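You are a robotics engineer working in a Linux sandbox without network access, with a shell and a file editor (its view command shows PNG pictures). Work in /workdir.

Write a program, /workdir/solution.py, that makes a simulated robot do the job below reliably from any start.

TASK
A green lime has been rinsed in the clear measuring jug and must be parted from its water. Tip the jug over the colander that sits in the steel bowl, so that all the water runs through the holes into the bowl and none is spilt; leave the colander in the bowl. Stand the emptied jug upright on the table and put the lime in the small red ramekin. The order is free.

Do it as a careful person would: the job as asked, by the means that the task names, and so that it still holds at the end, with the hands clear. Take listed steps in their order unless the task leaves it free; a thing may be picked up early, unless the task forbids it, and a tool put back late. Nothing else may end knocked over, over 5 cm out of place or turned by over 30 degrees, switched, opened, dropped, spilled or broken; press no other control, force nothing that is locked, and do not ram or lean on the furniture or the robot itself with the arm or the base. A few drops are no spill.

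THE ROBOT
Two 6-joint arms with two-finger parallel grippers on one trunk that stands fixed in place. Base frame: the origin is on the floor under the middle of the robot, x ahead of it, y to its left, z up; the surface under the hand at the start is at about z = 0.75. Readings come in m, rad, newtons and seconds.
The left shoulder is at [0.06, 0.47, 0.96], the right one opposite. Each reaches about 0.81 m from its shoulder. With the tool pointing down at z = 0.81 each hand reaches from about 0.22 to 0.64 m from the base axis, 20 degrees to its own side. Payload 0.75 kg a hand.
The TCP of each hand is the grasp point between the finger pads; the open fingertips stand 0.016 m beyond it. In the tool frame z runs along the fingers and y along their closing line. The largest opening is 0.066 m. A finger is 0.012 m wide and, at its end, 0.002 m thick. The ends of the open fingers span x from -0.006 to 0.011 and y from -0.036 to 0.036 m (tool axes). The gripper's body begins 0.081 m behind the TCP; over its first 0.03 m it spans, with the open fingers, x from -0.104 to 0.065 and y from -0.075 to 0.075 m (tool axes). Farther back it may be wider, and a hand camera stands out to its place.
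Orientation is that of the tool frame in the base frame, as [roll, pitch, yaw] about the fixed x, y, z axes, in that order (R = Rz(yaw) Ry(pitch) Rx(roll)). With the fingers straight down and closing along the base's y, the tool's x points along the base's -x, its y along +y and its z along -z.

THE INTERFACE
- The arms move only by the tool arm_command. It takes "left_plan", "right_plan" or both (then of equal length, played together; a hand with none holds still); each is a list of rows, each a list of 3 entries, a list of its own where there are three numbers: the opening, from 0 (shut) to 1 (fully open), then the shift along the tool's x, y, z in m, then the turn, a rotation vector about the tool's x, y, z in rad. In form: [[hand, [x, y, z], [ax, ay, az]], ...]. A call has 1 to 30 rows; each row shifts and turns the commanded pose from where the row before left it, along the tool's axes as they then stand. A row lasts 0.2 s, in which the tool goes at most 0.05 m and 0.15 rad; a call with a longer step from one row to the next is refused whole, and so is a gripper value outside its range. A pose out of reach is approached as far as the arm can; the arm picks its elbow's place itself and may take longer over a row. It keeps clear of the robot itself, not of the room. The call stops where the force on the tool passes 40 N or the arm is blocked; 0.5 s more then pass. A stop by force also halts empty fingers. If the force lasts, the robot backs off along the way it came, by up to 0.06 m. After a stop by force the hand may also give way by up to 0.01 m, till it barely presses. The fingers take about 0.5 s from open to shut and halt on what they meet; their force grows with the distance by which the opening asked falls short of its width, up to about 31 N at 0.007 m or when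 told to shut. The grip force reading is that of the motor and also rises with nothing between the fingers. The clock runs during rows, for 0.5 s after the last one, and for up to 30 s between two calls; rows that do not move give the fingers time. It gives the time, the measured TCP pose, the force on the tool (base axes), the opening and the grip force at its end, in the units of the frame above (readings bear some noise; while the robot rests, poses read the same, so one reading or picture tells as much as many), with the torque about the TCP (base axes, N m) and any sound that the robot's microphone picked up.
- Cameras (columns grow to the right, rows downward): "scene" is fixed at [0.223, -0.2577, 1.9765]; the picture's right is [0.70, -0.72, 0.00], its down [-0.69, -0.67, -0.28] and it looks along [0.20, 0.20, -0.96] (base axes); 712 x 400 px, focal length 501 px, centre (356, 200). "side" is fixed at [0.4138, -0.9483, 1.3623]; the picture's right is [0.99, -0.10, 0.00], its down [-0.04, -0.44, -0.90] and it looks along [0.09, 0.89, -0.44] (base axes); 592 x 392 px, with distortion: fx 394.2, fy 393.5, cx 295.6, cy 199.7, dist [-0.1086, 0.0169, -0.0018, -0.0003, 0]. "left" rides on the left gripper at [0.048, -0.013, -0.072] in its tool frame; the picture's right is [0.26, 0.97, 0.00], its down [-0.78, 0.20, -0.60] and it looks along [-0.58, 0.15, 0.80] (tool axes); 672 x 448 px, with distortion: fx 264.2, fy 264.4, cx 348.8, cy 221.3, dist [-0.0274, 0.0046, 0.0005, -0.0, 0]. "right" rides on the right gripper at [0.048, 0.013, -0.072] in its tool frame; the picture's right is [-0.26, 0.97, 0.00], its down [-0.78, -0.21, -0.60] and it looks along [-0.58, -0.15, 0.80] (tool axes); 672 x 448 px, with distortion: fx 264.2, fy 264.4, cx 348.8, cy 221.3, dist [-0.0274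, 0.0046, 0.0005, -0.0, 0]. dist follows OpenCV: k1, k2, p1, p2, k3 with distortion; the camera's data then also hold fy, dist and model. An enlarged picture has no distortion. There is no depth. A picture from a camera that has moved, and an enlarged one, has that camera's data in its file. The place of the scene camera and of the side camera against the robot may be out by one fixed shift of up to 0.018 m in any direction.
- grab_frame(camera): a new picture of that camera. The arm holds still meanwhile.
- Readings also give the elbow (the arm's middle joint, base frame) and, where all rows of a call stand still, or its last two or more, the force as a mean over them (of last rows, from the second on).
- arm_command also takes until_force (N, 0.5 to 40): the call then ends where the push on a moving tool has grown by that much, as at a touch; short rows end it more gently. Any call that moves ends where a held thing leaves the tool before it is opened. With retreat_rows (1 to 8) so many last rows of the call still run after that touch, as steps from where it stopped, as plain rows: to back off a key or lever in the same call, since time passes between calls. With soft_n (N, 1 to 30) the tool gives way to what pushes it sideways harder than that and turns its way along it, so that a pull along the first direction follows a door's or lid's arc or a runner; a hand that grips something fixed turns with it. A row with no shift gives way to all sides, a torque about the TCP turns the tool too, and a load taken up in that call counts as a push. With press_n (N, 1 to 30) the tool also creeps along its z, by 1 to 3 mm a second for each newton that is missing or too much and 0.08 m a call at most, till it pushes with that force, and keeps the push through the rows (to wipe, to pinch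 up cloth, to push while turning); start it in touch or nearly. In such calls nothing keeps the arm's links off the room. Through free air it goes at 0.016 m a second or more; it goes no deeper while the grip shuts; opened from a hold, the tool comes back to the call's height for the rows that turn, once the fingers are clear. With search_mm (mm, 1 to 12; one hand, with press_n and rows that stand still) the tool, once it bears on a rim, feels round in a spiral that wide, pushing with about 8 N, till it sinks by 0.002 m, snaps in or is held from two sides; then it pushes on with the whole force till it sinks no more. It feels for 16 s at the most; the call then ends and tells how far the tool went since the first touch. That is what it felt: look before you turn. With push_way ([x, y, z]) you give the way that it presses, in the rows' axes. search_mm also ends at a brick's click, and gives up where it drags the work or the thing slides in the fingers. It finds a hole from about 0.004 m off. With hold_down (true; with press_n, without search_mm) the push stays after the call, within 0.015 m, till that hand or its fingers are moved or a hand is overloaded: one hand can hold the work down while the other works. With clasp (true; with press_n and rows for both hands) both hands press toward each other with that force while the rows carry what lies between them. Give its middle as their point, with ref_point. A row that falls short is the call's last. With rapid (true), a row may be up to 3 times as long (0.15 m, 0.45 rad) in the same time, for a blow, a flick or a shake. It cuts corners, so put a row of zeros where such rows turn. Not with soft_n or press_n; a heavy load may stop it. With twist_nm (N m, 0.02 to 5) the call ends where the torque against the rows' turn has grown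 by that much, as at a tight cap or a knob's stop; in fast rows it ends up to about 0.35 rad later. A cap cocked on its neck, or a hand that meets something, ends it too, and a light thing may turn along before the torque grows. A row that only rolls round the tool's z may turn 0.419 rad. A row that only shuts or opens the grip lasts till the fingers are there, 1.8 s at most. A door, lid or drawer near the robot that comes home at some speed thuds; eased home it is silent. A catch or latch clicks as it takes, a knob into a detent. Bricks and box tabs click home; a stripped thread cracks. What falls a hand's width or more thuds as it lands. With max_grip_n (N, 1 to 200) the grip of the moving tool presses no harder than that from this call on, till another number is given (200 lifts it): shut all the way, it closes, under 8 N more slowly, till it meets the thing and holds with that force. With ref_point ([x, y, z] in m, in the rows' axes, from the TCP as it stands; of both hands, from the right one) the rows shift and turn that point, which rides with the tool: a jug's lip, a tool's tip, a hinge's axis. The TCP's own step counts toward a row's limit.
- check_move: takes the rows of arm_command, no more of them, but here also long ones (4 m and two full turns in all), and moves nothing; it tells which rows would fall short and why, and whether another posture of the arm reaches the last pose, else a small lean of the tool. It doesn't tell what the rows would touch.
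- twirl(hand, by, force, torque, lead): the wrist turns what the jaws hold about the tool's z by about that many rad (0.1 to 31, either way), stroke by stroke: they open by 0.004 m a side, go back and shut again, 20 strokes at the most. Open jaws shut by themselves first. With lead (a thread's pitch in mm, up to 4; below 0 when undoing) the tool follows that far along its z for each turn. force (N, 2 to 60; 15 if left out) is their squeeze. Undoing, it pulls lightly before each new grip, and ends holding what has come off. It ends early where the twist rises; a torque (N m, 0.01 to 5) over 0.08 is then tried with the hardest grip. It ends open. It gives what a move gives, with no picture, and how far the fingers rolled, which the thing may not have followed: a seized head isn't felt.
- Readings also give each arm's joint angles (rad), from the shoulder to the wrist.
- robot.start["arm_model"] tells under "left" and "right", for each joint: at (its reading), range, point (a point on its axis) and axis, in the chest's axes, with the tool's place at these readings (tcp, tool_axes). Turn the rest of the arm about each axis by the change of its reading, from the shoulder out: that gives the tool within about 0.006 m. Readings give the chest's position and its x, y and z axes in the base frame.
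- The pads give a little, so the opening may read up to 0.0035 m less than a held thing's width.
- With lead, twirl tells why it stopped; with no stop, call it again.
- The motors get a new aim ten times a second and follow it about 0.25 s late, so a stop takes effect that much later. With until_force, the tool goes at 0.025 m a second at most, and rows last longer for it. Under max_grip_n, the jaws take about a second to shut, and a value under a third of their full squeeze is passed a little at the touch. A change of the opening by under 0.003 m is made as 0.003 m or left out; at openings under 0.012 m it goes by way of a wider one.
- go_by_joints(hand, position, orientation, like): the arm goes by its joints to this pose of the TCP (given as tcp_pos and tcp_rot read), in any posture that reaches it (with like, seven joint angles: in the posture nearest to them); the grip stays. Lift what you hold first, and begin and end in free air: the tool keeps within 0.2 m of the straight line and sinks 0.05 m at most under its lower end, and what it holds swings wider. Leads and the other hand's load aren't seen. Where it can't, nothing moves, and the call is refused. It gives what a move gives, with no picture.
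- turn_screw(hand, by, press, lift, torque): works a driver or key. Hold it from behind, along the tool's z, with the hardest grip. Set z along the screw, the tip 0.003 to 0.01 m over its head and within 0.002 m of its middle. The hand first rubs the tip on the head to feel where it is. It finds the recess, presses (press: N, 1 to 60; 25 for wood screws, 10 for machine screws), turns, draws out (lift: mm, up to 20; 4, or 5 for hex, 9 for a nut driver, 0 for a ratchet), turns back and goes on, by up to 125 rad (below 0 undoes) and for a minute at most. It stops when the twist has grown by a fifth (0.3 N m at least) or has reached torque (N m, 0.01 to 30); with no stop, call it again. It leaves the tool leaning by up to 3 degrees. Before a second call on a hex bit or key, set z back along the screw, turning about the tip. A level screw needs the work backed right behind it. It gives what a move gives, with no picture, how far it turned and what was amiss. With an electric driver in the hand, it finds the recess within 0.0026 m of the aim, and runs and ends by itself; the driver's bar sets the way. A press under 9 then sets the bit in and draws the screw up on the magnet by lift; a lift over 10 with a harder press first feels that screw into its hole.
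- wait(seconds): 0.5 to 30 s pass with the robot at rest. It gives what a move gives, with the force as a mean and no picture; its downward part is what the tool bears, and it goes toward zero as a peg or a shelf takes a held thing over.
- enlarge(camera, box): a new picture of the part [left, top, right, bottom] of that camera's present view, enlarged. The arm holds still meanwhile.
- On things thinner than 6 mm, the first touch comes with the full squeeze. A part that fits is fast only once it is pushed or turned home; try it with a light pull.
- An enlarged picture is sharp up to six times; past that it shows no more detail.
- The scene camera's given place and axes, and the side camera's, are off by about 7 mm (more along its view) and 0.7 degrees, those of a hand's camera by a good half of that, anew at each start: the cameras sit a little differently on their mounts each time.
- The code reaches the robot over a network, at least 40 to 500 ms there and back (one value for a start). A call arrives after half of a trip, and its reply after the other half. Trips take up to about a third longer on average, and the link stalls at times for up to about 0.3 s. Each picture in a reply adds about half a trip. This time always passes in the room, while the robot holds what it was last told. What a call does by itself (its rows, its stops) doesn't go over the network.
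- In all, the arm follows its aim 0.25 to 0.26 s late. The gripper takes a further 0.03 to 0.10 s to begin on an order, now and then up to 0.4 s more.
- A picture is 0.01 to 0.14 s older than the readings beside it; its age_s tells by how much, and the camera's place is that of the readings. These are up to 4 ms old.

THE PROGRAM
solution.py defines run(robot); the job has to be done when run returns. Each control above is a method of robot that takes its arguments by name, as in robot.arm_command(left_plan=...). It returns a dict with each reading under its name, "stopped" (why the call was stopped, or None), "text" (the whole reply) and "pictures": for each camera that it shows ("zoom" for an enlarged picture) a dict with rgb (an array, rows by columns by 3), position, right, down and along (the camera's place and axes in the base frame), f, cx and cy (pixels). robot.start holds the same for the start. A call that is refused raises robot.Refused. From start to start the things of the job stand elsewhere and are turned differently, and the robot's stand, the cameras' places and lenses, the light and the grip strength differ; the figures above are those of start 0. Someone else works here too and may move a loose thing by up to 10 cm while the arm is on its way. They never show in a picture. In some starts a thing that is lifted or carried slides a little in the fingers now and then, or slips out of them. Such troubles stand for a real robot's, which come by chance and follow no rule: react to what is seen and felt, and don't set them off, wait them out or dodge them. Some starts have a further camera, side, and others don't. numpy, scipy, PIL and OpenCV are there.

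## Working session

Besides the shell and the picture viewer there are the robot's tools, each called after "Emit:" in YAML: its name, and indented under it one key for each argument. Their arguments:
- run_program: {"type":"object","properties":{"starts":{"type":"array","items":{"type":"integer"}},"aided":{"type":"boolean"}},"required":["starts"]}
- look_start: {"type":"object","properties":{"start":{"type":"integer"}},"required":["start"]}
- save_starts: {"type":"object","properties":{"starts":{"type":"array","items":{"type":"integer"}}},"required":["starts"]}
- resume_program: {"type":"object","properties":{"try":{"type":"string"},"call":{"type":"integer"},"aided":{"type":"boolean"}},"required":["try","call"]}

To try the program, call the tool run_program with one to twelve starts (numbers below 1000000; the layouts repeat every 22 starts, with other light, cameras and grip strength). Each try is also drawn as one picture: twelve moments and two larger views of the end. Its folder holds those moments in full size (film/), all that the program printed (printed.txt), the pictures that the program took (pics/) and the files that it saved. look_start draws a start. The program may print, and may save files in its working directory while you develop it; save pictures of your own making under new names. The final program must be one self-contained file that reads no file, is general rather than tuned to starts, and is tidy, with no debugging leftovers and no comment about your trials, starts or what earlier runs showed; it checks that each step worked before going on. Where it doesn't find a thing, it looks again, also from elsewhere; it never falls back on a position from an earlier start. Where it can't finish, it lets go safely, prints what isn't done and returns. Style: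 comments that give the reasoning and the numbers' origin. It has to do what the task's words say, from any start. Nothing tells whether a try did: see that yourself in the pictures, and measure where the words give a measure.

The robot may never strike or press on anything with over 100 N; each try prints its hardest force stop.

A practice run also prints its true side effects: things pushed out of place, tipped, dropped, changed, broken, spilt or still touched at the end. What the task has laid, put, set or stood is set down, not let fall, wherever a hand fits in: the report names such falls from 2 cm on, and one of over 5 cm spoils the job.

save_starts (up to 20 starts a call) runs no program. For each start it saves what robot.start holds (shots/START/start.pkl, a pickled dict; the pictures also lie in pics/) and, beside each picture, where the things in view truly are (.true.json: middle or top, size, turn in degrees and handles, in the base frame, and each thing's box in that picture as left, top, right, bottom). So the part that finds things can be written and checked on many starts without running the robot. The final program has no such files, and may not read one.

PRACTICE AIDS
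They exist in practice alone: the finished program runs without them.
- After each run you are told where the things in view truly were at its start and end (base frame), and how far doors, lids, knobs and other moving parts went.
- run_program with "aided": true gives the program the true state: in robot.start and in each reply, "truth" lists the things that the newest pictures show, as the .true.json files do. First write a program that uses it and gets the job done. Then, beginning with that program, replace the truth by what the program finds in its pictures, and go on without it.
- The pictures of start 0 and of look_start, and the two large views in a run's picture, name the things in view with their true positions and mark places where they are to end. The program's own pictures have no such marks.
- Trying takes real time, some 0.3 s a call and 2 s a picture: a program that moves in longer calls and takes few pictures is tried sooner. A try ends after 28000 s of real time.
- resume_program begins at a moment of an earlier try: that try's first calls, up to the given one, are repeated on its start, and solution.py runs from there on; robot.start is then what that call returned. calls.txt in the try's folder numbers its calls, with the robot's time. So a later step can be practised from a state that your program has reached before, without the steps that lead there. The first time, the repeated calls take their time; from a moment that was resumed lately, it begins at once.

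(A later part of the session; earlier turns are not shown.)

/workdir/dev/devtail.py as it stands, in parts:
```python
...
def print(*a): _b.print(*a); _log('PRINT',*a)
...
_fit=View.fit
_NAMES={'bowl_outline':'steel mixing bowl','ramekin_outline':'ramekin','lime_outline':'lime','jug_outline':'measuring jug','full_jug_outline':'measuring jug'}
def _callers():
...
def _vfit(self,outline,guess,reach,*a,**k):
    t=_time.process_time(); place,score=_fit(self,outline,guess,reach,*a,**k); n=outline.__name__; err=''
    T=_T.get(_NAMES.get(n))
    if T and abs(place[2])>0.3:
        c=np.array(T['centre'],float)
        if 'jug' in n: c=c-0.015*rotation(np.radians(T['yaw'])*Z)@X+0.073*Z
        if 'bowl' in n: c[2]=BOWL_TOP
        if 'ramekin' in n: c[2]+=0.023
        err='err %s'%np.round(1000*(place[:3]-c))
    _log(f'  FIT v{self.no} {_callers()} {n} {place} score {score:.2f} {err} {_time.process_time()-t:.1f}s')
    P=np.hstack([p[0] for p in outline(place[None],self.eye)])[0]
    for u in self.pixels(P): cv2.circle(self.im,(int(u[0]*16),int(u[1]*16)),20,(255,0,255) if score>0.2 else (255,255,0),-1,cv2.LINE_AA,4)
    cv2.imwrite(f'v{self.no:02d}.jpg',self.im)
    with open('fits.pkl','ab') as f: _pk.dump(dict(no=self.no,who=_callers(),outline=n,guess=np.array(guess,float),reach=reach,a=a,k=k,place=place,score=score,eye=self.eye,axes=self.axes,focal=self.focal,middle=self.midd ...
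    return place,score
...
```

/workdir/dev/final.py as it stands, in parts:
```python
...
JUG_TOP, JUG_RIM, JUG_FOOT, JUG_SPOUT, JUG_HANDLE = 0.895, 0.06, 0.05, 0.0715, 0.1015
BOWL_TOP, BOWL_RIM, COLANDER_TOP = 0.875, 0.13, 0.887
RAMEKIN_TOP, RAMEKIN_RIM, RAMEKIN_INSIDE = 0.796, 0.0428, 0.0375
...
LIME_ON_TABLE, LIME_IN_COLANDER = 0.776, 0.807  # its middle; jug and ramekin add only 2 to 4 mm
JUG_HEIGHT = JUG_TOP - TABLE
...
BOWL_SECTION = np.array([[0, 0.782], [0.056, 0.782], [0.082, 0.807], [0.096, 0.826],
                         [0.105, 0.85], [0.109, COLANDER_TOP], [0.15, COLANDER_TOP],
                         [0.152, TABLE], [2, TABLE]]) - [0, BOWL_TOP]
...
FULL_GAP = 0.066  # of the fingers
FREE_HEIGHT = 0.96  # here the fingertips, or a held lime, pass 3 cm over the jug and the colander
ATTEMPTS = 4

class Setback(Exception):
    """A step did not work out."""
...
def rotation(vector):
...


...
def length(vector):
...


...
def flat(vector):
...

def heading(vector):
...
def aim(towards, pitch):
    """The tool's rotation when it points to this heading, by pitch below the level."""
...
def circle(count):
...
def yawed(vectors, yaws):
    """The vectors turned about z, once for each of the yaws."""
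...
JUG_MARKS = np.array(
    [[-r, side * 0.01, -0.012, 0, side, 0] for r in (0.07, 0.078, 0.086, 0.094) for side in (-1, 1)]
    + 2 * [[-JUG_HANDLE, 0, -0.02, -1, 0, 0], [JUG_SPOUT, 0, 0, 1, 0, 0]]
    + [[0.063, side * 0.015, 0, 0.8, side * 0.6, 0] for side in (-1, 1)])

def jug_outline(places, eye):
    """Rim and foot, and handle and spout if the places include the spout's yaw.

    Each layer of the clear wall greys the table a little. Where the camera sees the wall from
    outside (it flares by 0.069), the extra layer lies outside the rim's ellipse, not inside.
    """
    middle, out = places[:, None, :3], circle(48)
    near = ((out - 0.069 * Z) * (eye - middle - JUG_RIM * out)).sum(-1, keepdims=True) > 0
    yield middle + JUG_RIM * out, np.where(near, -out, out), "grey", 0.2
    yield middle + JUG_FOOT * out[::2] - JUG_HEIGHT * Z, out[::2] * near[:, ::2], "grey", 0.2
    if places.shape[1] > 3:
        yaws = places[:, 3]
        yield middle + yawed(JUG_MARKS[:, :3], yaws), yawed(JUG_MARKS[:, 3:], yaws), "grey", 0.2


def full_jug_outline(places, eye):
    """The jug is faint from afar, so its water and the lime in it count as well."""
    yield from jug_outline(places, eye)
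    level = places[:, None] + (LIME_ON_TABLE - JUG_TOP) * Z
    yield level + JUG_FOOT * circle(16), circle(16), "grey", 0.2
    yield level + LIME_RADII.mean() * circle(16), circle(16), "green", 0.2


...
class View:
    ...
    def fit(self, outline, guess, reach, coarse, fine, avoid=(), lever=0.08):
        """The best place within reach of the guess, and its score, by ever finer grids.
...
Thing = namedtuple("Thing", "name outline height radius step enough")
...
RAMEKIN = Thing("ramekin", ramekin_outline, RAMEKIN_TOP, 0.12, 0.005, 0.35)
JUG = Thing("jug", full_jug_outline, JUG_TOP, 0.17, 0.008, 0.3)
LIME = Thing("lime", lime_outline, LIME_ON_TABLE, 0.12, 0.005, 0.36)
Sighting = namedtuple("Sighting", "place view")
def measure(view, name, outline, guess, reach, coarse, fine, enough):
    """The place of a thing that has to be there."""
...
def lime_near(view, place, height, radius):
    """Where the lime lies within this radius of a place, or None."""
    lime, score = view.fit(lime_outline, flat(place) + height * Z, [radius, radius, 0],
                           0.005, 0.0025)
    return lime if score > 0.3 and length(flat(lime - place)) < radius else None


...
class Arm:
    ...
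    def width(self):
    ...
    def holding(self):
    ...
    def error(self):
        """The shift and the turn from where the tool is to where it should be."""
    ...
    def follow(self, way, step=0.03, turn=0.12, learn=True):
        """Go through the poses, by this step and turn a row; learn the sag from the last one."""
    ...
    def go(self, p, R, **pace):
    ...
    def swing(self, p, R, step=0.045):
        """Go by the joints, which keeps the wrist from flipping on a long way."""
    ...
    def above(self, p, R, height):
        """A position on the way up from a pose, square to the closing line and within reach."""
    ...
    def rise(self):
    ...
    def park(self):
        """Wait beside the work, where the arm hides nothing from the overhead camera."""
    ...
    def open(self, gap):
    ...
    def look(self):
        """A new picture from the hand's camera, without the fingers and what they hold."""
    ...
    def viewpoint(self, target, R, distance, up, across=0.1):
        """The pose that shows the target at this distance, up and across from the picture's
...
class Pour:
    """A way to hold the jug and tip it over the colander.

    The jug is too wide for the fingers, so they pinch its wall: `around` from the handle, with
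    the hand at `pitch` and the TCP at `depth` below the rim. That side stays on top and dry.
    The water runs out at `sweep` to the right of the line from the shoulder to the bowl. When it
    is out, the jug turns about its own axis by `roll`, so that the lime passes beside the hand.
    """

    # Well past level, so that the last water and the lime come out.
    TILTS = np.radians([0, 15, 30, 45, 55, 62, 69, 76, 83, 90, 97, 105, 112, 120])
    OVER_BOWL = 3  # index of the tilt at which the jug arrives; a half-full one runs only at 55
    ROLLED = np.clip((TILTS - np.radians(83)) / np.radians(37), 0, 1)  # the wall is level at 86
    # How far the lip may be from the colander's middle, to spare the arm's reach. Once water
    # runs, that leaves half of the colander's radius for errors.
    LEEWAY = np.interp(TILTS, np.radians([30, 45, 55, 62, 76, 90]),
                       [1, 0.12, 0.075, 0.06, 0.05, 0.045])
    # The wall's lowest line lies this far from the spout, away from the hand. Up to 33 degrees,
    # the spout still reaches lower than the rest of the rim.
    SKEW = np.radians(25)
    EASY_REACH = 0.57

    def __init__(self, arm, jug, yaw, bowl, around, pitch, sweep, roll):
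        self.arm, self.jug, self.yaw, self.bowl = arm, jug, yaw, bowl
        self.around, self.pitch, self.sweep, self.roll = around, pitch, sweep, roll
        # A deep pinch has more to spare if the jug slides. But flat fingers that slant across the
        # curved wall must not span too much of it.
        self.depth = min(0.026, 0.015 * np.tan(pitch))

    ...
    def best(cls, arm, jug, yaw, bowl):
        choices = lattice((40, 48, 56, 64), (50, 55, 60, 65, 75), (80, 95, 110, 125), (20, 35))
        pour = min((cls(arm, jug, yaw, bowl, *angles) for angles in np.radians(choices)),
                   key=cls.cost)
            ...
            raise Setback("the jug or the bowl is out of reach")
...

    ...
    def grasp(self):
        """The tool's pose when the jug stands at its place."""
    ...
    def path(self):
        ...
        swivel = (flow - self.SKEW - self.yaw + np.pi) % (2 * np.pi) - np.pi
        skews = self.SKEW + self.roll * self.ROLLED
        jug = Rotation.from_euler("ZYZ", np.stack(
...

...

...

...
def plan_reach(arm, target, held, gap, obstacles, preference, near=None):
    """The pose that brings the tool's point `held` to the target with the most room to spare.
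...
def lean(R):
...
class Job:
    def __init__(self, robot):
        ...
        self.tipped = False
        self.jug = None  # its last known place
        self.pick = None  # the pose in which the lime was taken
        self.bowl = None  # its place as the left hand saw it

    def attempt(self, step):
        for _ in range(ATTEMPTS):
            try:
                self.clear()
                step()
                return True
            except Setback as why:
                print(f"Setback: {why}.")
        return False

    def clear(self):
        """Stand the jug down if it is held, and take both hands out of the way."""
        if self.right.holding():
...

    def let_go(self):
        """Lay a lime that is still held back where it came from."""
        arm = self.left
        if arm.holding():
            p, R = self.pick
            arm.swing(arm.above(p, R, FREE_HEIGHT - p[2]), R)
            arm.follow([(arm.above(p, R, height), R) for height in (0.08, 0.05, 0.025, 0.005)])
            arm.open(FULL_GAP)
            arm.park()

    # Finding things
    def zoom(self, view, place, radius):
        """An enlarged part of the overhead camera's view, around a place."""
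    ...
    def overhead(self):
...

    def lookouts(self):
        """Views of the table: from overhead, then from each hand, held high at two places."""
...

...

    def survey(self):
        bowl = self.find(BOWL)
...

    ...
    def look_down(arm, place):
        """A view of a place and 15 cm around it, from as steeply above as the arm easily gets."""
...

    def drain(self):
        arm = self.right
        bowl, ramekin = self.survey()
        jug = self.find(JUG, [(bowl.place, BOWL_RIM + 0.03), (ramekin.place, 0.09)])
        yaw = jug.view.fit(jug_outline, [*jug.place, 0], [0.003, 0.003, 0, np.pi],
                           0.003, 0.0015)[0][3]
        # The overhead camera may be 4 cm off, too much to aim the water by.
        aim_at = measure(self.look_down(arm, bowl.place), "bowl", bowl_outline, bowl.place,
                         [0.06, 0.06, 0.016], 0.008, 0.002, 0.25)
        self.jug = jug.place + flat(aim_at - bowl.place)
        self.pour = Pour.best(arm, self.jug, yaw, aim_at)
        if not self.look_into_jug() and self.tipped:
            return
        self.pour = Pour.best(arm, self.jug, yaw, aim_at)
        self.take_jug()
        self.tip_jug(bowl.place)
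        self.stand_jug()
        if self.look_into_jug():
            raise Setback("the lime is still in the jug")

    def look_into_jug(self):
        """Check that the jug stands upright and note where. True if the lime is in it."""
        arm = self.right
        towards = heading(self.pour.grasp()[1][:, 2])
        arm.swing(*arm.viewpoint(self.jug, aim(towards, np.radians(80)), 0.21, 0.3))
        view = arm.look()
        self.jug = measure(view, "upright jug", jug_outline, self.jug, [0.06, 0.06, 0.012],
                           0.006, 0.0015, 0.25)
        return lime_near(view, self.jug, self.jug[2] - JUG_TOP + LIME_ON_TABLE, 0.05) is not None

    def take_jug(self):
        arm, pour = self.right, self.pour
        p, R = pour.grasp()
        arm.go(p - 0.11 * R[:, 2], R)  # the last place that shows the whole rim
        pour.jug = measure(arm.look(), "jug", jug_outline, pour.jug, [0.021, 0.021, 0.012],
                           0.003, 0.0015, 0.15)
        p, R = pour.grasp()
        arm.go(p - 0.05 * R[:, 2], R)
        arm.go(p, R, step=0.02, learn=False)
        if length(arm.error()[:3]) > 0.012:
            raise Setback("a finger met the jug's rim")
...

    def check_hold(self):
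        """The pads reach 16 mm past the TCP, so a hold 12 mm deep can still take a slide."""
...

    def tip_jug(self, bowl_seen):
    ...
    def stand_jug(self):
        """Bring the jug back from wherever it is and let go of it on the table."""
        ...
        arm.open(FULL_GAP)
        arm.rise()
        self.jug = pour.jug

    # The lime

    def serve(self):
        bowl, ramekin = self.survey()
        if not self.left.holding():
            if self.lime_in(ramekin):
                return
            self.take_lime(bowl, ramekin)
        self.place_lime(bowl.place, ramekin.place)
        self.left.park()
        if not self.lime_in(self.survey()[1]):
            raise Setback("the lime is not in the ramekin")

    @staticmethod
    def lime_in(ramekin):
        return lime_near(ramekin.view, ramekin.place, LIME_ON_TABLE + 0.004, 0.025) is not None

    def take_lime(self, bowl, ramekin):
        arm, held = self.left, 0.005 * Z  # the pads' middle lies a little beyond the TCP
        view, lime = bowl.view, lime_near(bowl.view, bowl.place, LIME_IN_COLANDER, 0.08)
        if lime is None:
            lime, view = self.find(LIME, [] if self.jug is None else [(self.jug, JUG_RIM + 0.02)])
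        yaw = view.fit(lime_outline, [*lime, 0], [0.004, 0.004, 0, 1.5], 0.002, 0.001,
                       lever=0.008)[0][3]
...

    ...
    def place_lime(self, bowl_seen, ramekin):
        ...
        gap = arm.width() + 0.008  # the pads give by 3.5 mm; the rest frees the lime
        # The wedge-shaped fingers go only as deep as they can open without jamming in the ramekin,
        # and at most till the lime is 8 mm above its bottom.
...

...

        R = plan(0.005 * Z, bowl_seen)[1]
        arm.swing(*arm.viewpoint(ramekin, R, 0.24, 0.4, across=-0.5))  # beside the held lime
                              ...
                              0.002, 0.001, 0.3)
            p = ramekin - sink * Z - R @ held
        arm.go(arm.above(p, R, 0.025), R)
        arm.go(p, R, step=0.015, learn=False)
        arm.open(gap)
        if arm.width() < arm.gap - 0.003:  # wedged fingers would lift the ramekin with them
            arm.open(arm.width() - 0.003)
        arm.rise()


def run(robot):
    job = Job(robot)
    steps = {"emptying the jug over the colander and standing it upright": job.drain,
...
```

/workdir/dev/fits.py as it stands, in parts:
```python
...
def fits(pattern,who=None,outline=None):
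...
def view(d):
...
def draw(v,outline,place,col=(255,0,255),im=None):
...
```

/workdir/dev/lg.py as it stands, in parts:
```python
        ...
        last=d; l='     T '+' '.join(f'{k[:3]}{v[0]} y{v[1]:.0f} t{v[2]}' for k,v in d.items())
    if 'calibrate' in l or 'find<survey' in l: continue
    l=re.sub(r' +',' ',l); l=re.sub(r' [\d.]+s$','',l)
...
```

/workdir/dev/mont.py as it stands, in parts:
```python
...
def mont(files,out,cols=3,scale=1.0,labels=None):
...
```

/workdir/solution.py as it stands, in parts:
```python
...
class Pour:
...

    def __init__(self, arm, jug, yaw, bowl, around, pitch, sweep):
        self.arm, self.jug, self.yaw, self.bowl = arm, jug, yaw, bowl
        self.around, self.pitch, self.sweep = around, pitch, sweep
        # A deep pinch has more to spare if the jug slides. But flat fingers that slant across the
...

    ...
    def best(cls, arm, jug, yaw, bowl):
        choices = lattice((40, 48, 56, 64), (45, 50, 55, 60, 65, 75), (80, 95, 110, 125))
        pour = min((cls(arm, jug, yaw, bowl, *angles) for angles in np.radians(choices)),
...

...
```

View /tmp/m.png

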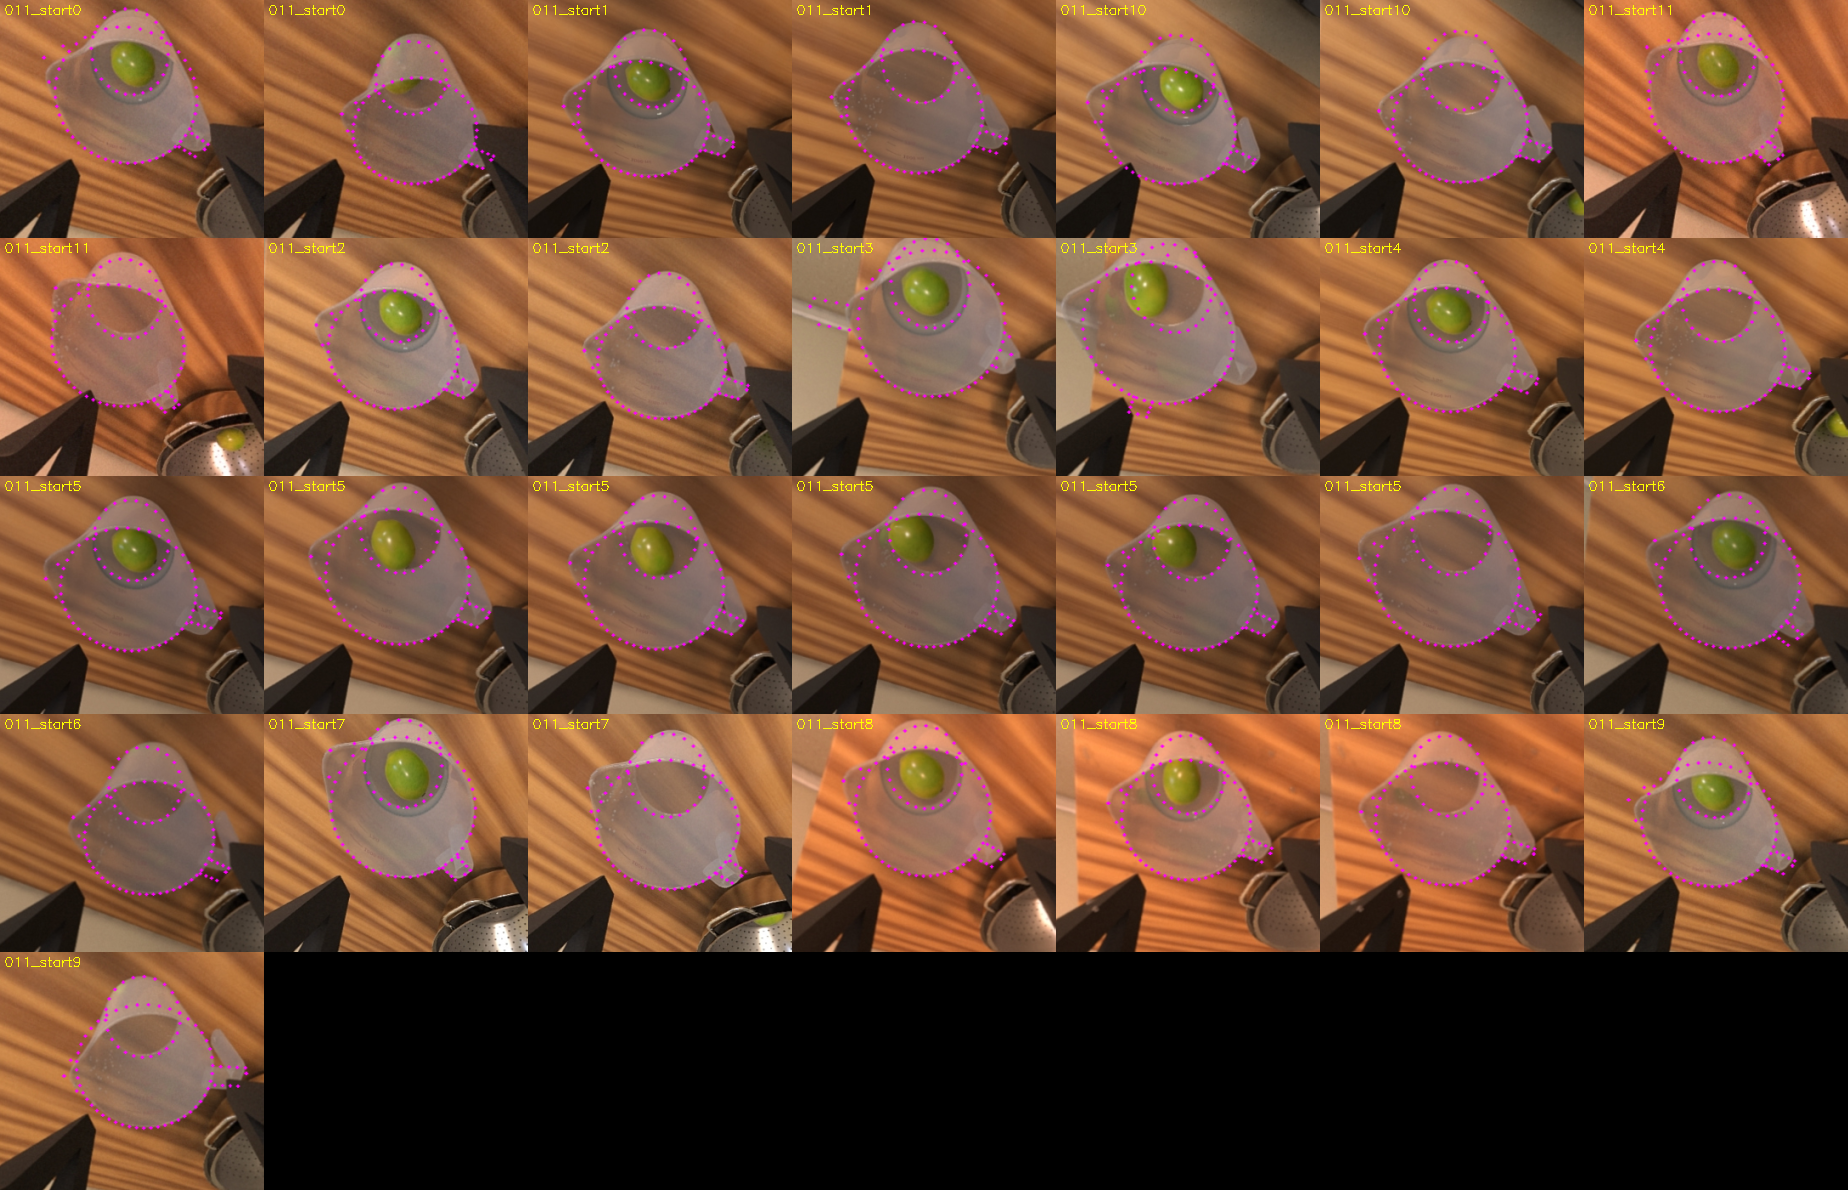

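```bash
cd /workdir/dev; cat > t15.py <<'E'
from fits import *
from final import *
from mont import mont
np.set_printoptions(precision=1,suppress=True,linewidth=200)
def rim(kind):
    def o(places,eye):
        middle,out=places[:,None,:3],circle(48)
        near=((out-0.069*Z)*(eye-middle-JUG_RIM*out)).sum(-1,keepdims=True)>0
        if 'g' in kind: yield middle+JUG_RIM*out,np.where(near,-out,out),"grey",0.2
        if 'a' in kind: yield middle+JUG_RIM*out,out,"any",0.15
        if 'h' in kind: yield middle+JUG_RIM*out[::2],out[::2],"any",0.15
        if 'f' in kind: yield middle+JUG_FOOT*out[::2]-JUG_HEIGHT*Z,out[::2]*near[:,::2],"grey",0.2
    return o
D=fits('011*','look_into_jug','jug_outline'); ims=[];res={}
for d in D:
    v=view(d); T=d['truth']['measuring jug']; c=np.array(T['centre'])-0.015*rotation(np.radians(T['yaw'])*Z)@X+0.073*Z
    for k in('gf','g','ga','gh','gaf'):
        p,s=v.fit(rim(k),d['guess'],[0.06,0.06,0.012],0.006,0.0015)
        neg=v.fit(rim(k),d['guess'],[0.12,0.12,0.012],0.006,0.0015,[(p,0.045)])[1]
        res.setdefault(k,[]).append([*(1000*(p-c)),s,neg])
        if k=='ga': ims.append(draw(v,rim('g'),p)[:280,170:480])
for k,r in res.items():
    r=np.array(r); print(k,'mean',r[:,:3].mean(0),'sd',r[:,:3].std(0),'max',abs(r[:,:3]).max(0),'score %.2f %.2f neg %.2f %.2f'%(r[:,3].min(),np.median(r[:,3]),np.median(r[:,4]),r[:,4].max()))
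mont(ims,'/tmp/m.png',7,0.85,[d['run'] for d in D])
E
python t15.py; grep -h "drain<attempt jug_outline" ../runs/011*/log.txt | cut -c1-120
```

```text
gf mean [ 1.4 -1.1 -3.8] sd [5.4 7.7 3.1] max [11.  17.5  9. ] score 0.29 0.41 neg 0.13 0.16
g mean [ 2.6 -0.2 -5.4] sd [4.6 7.  3.3] max [12.5 17.5 10.5] score 0.40 0.58 neg 0.18 0.22
ga mean [ 2.  -0.1 -5.1] sd [4.3 7.2 3.1] max [11. 19.  9.] score 0.48 0.59 neg 0.30 0.37
gh mean [ 2.2 -0.1 -5.2] sd [4.4 7.2 3.2] max [11.  19.  10.5] score 0.45 0.59 neg 0.26 0.31
gaf mean [ 1.9 -0.2 -4.9] sd [4.3 7.2 3.2] max [10.5 19.  10.5] score 0.39 0.51 neg 0.26 0.31
  FIT v7 drain<attempt jug_outline [ 0.3815 -0.1855  0.895  -1.5375] score 0.52 err [2. 8. 0.] 0.0s
  FIT v7 drain<attempt jug_outline [ 0.363 -0.205  0.895 -1.575] score 0.28 err [-17.  -7.   0.] 0.0s
  FIT v7 drain<attempt jug_outline [ 0.434 -0.301  0.895 -1.575] score 0.28 err [ 3. -1.  0.] 0.0s
  FIT v7 drain<attempt jug_outline [ 0.531  -0.18    0.895  -1.5562] score 0.41 err [-10.  20.   0.] 0.0s
  FIT v7 drain<attempt jug_outline [ 0.39   -0.2755  0.895  -1.5562] score 0.34 err [  6. -26.   0.] 0.0s
  FIT v7 drain<attempt jug_outline [ 0.3765 -0.3545  0.895  -1.575 ] score 0.31 err [ -4. -12.   0.] 0.0s
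  FIT v7 drain<attempt jug_outline [ 0.379  -0.2145  0.895  -1.575 ] score 0.32 err [ -1. -10.   0.] 0.0s
  FIT v7 drain<attempt jug_outline [ 0.459  -0.2585  0.895  -1.575 ] score 0.46 err [-8. -9.  0.] 0.0s
  FIT v22 drain<attempt jug_outline [ 0.459  -0.2585  0.895  -1.5375] score 0.48 err [-8. -9.  0.] 0.0s
  FIT v37 drain<attempt jug_outline [ 0.4575 -0.2585  0.895  -1.575 ] score 0.51 err [-9. -8.  0.] 0.0s
  FIT v7 drain<attempt jug_outline [ 0.4895 -0.2175  0.895  -1.5562] score 0.57 err [  8. -17.   0.] 0.0s
  FIT v7 drain<attempt jug_outline [ 0.395  -0.1405  0.895  -1.575 ] score 0.44 err [ 15. -16.   0.] 0.0s
  FIT v7 drain<attempt jug_outline [ 0.447  -0.236   0.895  -1.5562] score 0.23 err [17. 31.  0.] 0.0s
  FIT v17 drain<attempt jug_outline [ 0.423 -0.205  0.895 -1.65 ] score 0.25 err [14. 29.  0.] 0.0s
  FIT v7 drain<attempt jug_outline [ 0.374  -0.1265  0.895  -1.575 ] score 0.35 err [-6.  5.  0.] 0.0s
```

View /tmp/m.png

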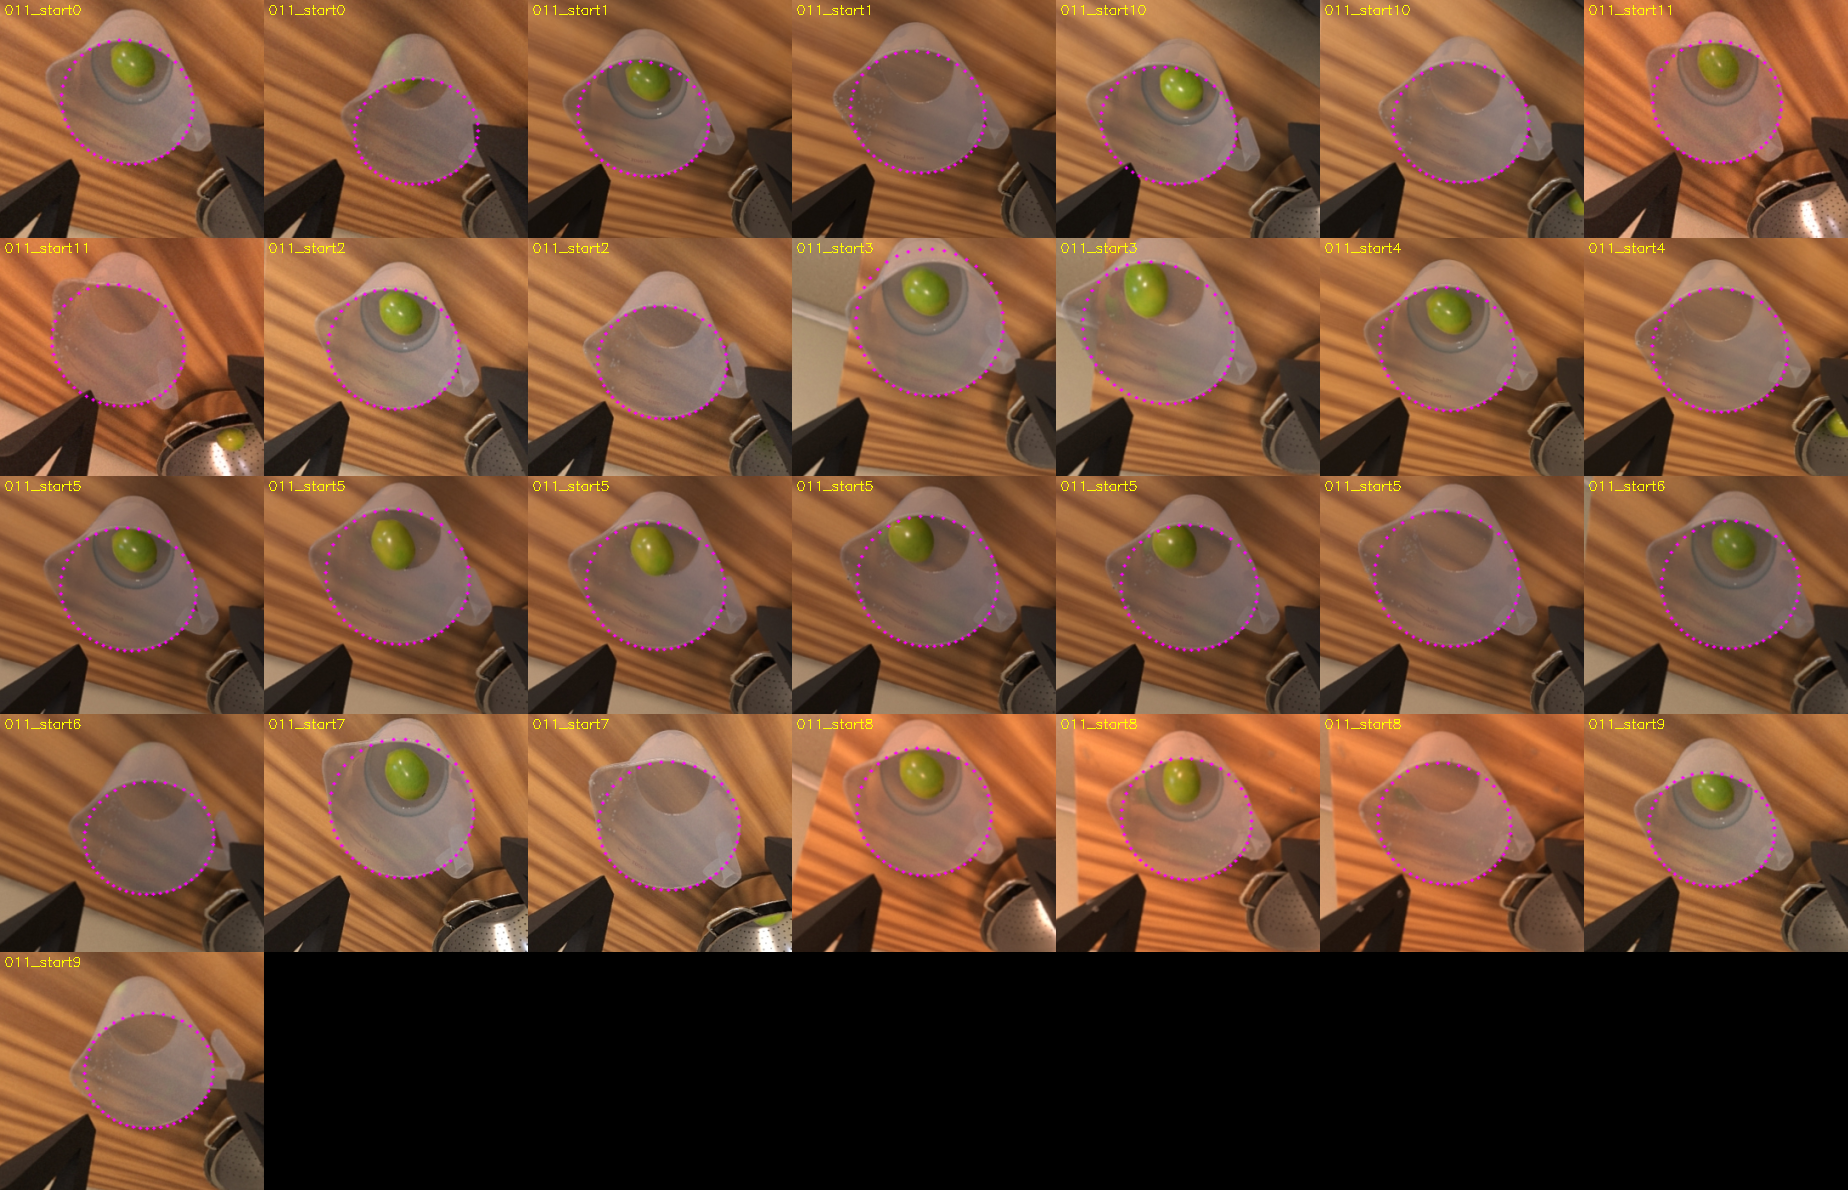

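```bash
cd /workdir; python - <<'E'
s=open('dev/final.py').read()
def rep(a,b):
    global s
    assert s.count(a)==1,(s.count(a),a)
    s=s.replace(a,b)
def cut(a,b,new):
    global s
    i=s.index(a); j=s.index(b,i); s=s[:i]+new+s[j:]

# --- outlines
cut('def jug_outline(places, eye):','def full_jug_outline','''def seen_from_outside(places, eye):
    """Where round the jug the camera sees the outside of its wall, which flares by 0.069."""
    out = circle(48)
    return ((out - 0.069 * Z) * (eye - places[:, None, :3] - JUG_RIM * out)).sum(-1)[..., None] > 0


def rim_outline(places, eye):
    """Each layer of the jug's clear wall greys the table a little. Where the wall is seen from
    outside, the extra layer lies outside the rim's ellipse, not inside."""
    out = circle(48)
    yield (places[:, None, :3] + JUG_RIM * out,
           np.where(seen_from_outside(places, eye), -out, out), "grey", 0.2)


def jug_outline(places, eye):
    """Rim and foot, and handle and spout if the places include the spout's yaw."""
    yield from rim_outline(places, eye)
    middle = places[:, None, :3]
    yield (middle + JUG_FOOT * circle(24) - JUG_HEIGHT * Z,
           circle(24) * seen_from_outside(places, eye)[:, ::2], "grey", 0.2)
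    if places.shape[1] > 3:
        yaws = places[:, 3]
        yield middle + yawed(JUG_MARKS[:, :3], yaws), yawed(JUG_MARKS[:, 3:], yaws), "grey", 0.2


''')
rep('''JUG = Thing("jug", full_jug_outline, JUG_TOP, 0.17, 0.008, 0.3)
''','''FULL_JUG = Thing("jug", full_jug_outline, JUG_TOP, 0.17, 0.008, 0.3)
EMPTY_JUG = Thing("upright jug", rim_outline, JUG_TOP, 0.17, 0.006, 0.33)
''')
rep('ATTEMPTS = 4','ROUNDS = 6  # of looking and acting, for each step')

# --- pour: constant roll
rep('''is out, the jug turns about its own axis by `roll`, so''','''is out, the jug also rolls about its own axis, so''')
rep('''    ROLLED = np.clip(''','''    ROLL = np.radians(35)
    ROLLED = np.clip(''')
rep('around, pitch, sweep, roll):','around, pitch, sweep):')
rep('self.around, self.pitch, self.sweep, self.roll = around, pitch, sweep, roll','self.around, self.pitch, self.sweep = around, pitch, sweep')
rep(', (80, 95, 110, 125), (20, 35))',', (80, 95, 110, 125))')
s=s.replace('self.roll','self.ROLL')

# --- job
cut('    def attempt(self, step):','    def clear(self):','''    def attempt(self, step):
        """Repeat a step, each time with a fresh look, till it sees that its work is done."""
        for _ in range(ROUNDS):
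            try:
                self.clear()
                if step():
                    return True
            except Setback as why:
                print(f"Setback: {why}.")
        return False

''')
rep('''        """Lay a lime that is still held back where it came from."""
        arm = self.left
        if arm.holding():
            p, R = self.pick
            arm.swing(arm.above(p, R, FREE_HEIGHT - p[2]), R)
            arm.follow([(arm.above(p, R, height), R) for height in (0.08, 0.05, 0.025, 0.005)])
            arm.open(FULL_GAP)
            arm.park()
''','''        """True if the hands are empty; else lay the lime back where it came from."""
        arm = self.left
        if not arm.holding():
            return True
        p, R = self.pick
        arm.swing(arm.above(p, R, FREE_HEIGHT - p[2]), R)
        arm.follow([(arm.above(p, R, height), R) for height in (0.08, 0.05, 0.025, 0.005)])
        arm.open(FULL_GAP)
        return False
''')
cut('    def lookouts(self):','    def survey(self):','''    def spot(self, thing, avoid, arm=None):
        """Search all that the arms can reach, from overhead or from a hand where it is."""
        view, avoid = arm.look() if arm else self.overhead(), list(avoid)
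        for _ in range(3):
            guess = view.fit(thing.outline, [0.5, 0, thing.height], [0.35, 0.55, 0],
                             thing.step, 0.004, avoid)[0]
            # A hand's camera is close already, but reads degrees off, and so the height too.
            close = view if arm else self.zoom(view, guess, thing.radius)
            place, score = close.fit(thing.outline, guess, [0.024, 0.024, 0.024 if arm else 0],
                                     0.006, 0.003)
            if score > thing.enough:
                return Sighting(place, close)
            avoid.append((guess, 0.06))
        return None

    def find(self, thing, avoid=()):
        """Look from overhead, then from each hand, held high at two places."""
        found = self.spot(thing, avoid)
        for arm in (self.right, self.left):
            for y in (0.35, 0.1):
                if found is None:
                    arm.swing(np.array([0.25, arm.sign * y, 1.12]), aim(0, np.pi / 2))
                    found = self.spot(thing, avoid, arm)
            arm.park()
        if found is None:
            raise Setback(f"the {thing.name} is nowhere to be seen")
        return found

''')
cut('    def drain(self):','    def check_hold(self):','''    def drain(self):
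        """True if the jug has been tipped, stands upright and the lime is out; else tip it."""
        bowl, ramekin = self.survey()
        jug = self.find(EMPTY_JUG if self.tipped else FULL_JUG,
                        [(bowl.place, BOWL_RIM + 0.03), (ramekin.place, 0.09)])
        self.keep_off = [(jug.place, JUG_HANDLE)]
        if self.tipped and (self.lime_in_colander(bowl) or self.spot(LIME, self.keep_off)):
            return True
        self.plan_pour(jug, bowl)
        self.take_jug()
        self.tip_jug(bowl.place)
        self.stand_jug()
        return False

    def plan_pour(self, jug, bowl):
        """The overhead camera may be 4 cm off, so the hand takes its own look at both things."""
        arm = self.right
        yaw = jug.view.fit(jug_outline, [*jug.place, 0], [0.003, 0.003, 0, np.pi],
                           0.003, 0.0015)[0][3]
        aim_at = measure(self.look_down(arm, bowl.place), "bowl", bowl_outline, bowl.place,
                         [0.06, 0.06, 0.016], 0.008, 0.002, 0.25)
        place = jug.place + flat(aim_at - bowl.place)
        towards = heading(Pour.best(arm, place, yaw, aim_at).grasp()[1][:, 2])
        arm.swing(*arm.viewpoint(place, aim(towards, np.radians(80)), 0.21, 0.3))
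        view = arm.look()
        place = measure(view, "jug", rim_outline, place, [0.06, 0.06, 0.012], 0.006, 0.0015, 0.3)
        yaw = view.fit(jug_outline, [*place, yaw], [0, 0, 0, 0.5], 0.003, 0.0015)[0][3]
        self.pour = Pour.best(arm, place, yaw, aim_at)

    def take_jug(self):
        arm, pour = self.right, self.pour
        p, R = pour.grasp()
        arm.go(p - 0.11 * R[:, 2], R)  # the last place that shows the whole rim
        pour.jug = measure(arm.look(), "jug", rim_outline, pour.jug, [0.021, 0.021, 0.012],
                           0.003, 0.0015, 0.2)
        # The rim's seen height and its known one each meet the fingers within about 5 mm.
        pour.jug[2] = (pour.jug[2] + JUG_TOP) / 2
        p, R = pour.grasp()
        arm.go(p - 0.05 * R[:, 2], R)
        arm.go(p, R, step=0.02, learn=False)
        if length(arm.error()[:3]) > 0.012:
            raise Setback("a finger met the jug's rim")
        arm.close(0.001)  # the wall reads 2 mm or more
        arm.go(p + 0.03 * Z, R, step=0.015)
        self.check_hold()

''')
rep('''        arm.rise()
        self.jug = pour.jug
''','''        arm.rise()
''')
rep('''        self.jug = None  # its last known place
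''','''        self.keep_off = []  # where the jug stands, for the search for the lime
''')
cut('    def serve(self):','    def take_lime(','''    def serve(self):
        """True if the lime lies in the ramekin; else put it there."""
        bowl, ramekin = self.survey()
        if not self.left.holding():
            if lime_near(ramekin.view, ramekin.place, LIME_ON_TABLE + 0.004, 0.025):
                return True
            self.take_lime(bowl, ramekin)
        self.place_lime(bowl.place, ramekin.place)
        return False

    @staticmethod
    def lime_in_colander(bowl):
        return lime_near(bowl.view, bowl.place, LIME_IN_COLANDER, 0.08)

''')
rep('''        view, lime = bowl.view, lime_near(bowl.view, bowl.place, LIME_IN_COLANDER, 0.08)
        if lime is None:
            lime, view = self.find(LIME, [] if self.jug is None else [(self.jug, JUG_RIM + 0.02)])
''','''        lime, view = self.lime_in_colander(bowl) or self.find(LIME, self.keep_off)
''')
rep('''    """Where the lime lies within this radius of a place, or None."""''','''    """A sighting of the lime within this radius of a place, or None."""''')
rep('''    return lime if score > 0.3 and length(flat(lime - place)) < radius else None''','''    return Sighting(lime, view) if score > 0.3 and length(flat(lime - place)) < radius else None''')
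cut('''        # The wedge-shaped fingers go only as deep''','''        R = plan(0.005 * Z, bowl_seen)[1]''','''
        def sink(held):
            """How far below the rim the lime's middle goes. The wedge-shaped fingers must have room
            to open, with 3 mm to spare; from there, the lime has 8 to 15 mm left to the bottom."""
            tips = (RAMEKIN_INSIDE - gap / 2 - 0.002) / 0.45 - 0.003
            return np.clip(tips - (0.016 - held[2]), 0.002, 0.008) * Z

        def plan(held, bowl, near=None):
            return plan_reach(arm, ramekin - sink(held), held, gap, [(bowl, BOWL_SECTION)],
                              lambda R: 0.04 * lean(R), near)

''')
rep('p = ramekin - sink * Z - R @ held','p = ramekin - sink(held) - R @ held')
rep('''        arm.open(gap)
        if arm.width() < arm.gap - 0.003:  # wedged fingers would lift the ramekin with them
            arm.open(arm.width() - 0.003)
        arm.rise()
''','''        arm.open(gap)
        for height in (0.005, 0.01, 0.015):
            if arm.width() < gap - 0.002:  # wedged: they would lift the ramekin with them
                arm.open(arm.width())
                arm.go(arm.above(p, R, height), R, learn=False)
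                arm.open(gap)
        arm.rise()
''')
open('dev/final.py','w').write(s)
s=open('dev/devtail.py').read()
s=s.replace("'jug_outline':'measuring jug',","'jug_outline':'measuring jug','rim_outline':'measuring jug',").replace("if 'jug' in n:","if 'jug' in n or 'rim' in n:")
open('dev/devtail.py','w').write(s)
s=open('dev/lg.py').read()
s=s.replace("'find<survey' in l","'spot<find bowl' in l or 'spot<find ram' in l")
open('dev/lg.py','w').write(s)
E
cat dev/final.py dev/devtail.py > solution.py; python -c "import solution"; python -m pyflakes dev/final.py 2>/dev/null; awk 'length>100' dev/final.py
```

```text
(no output)
```

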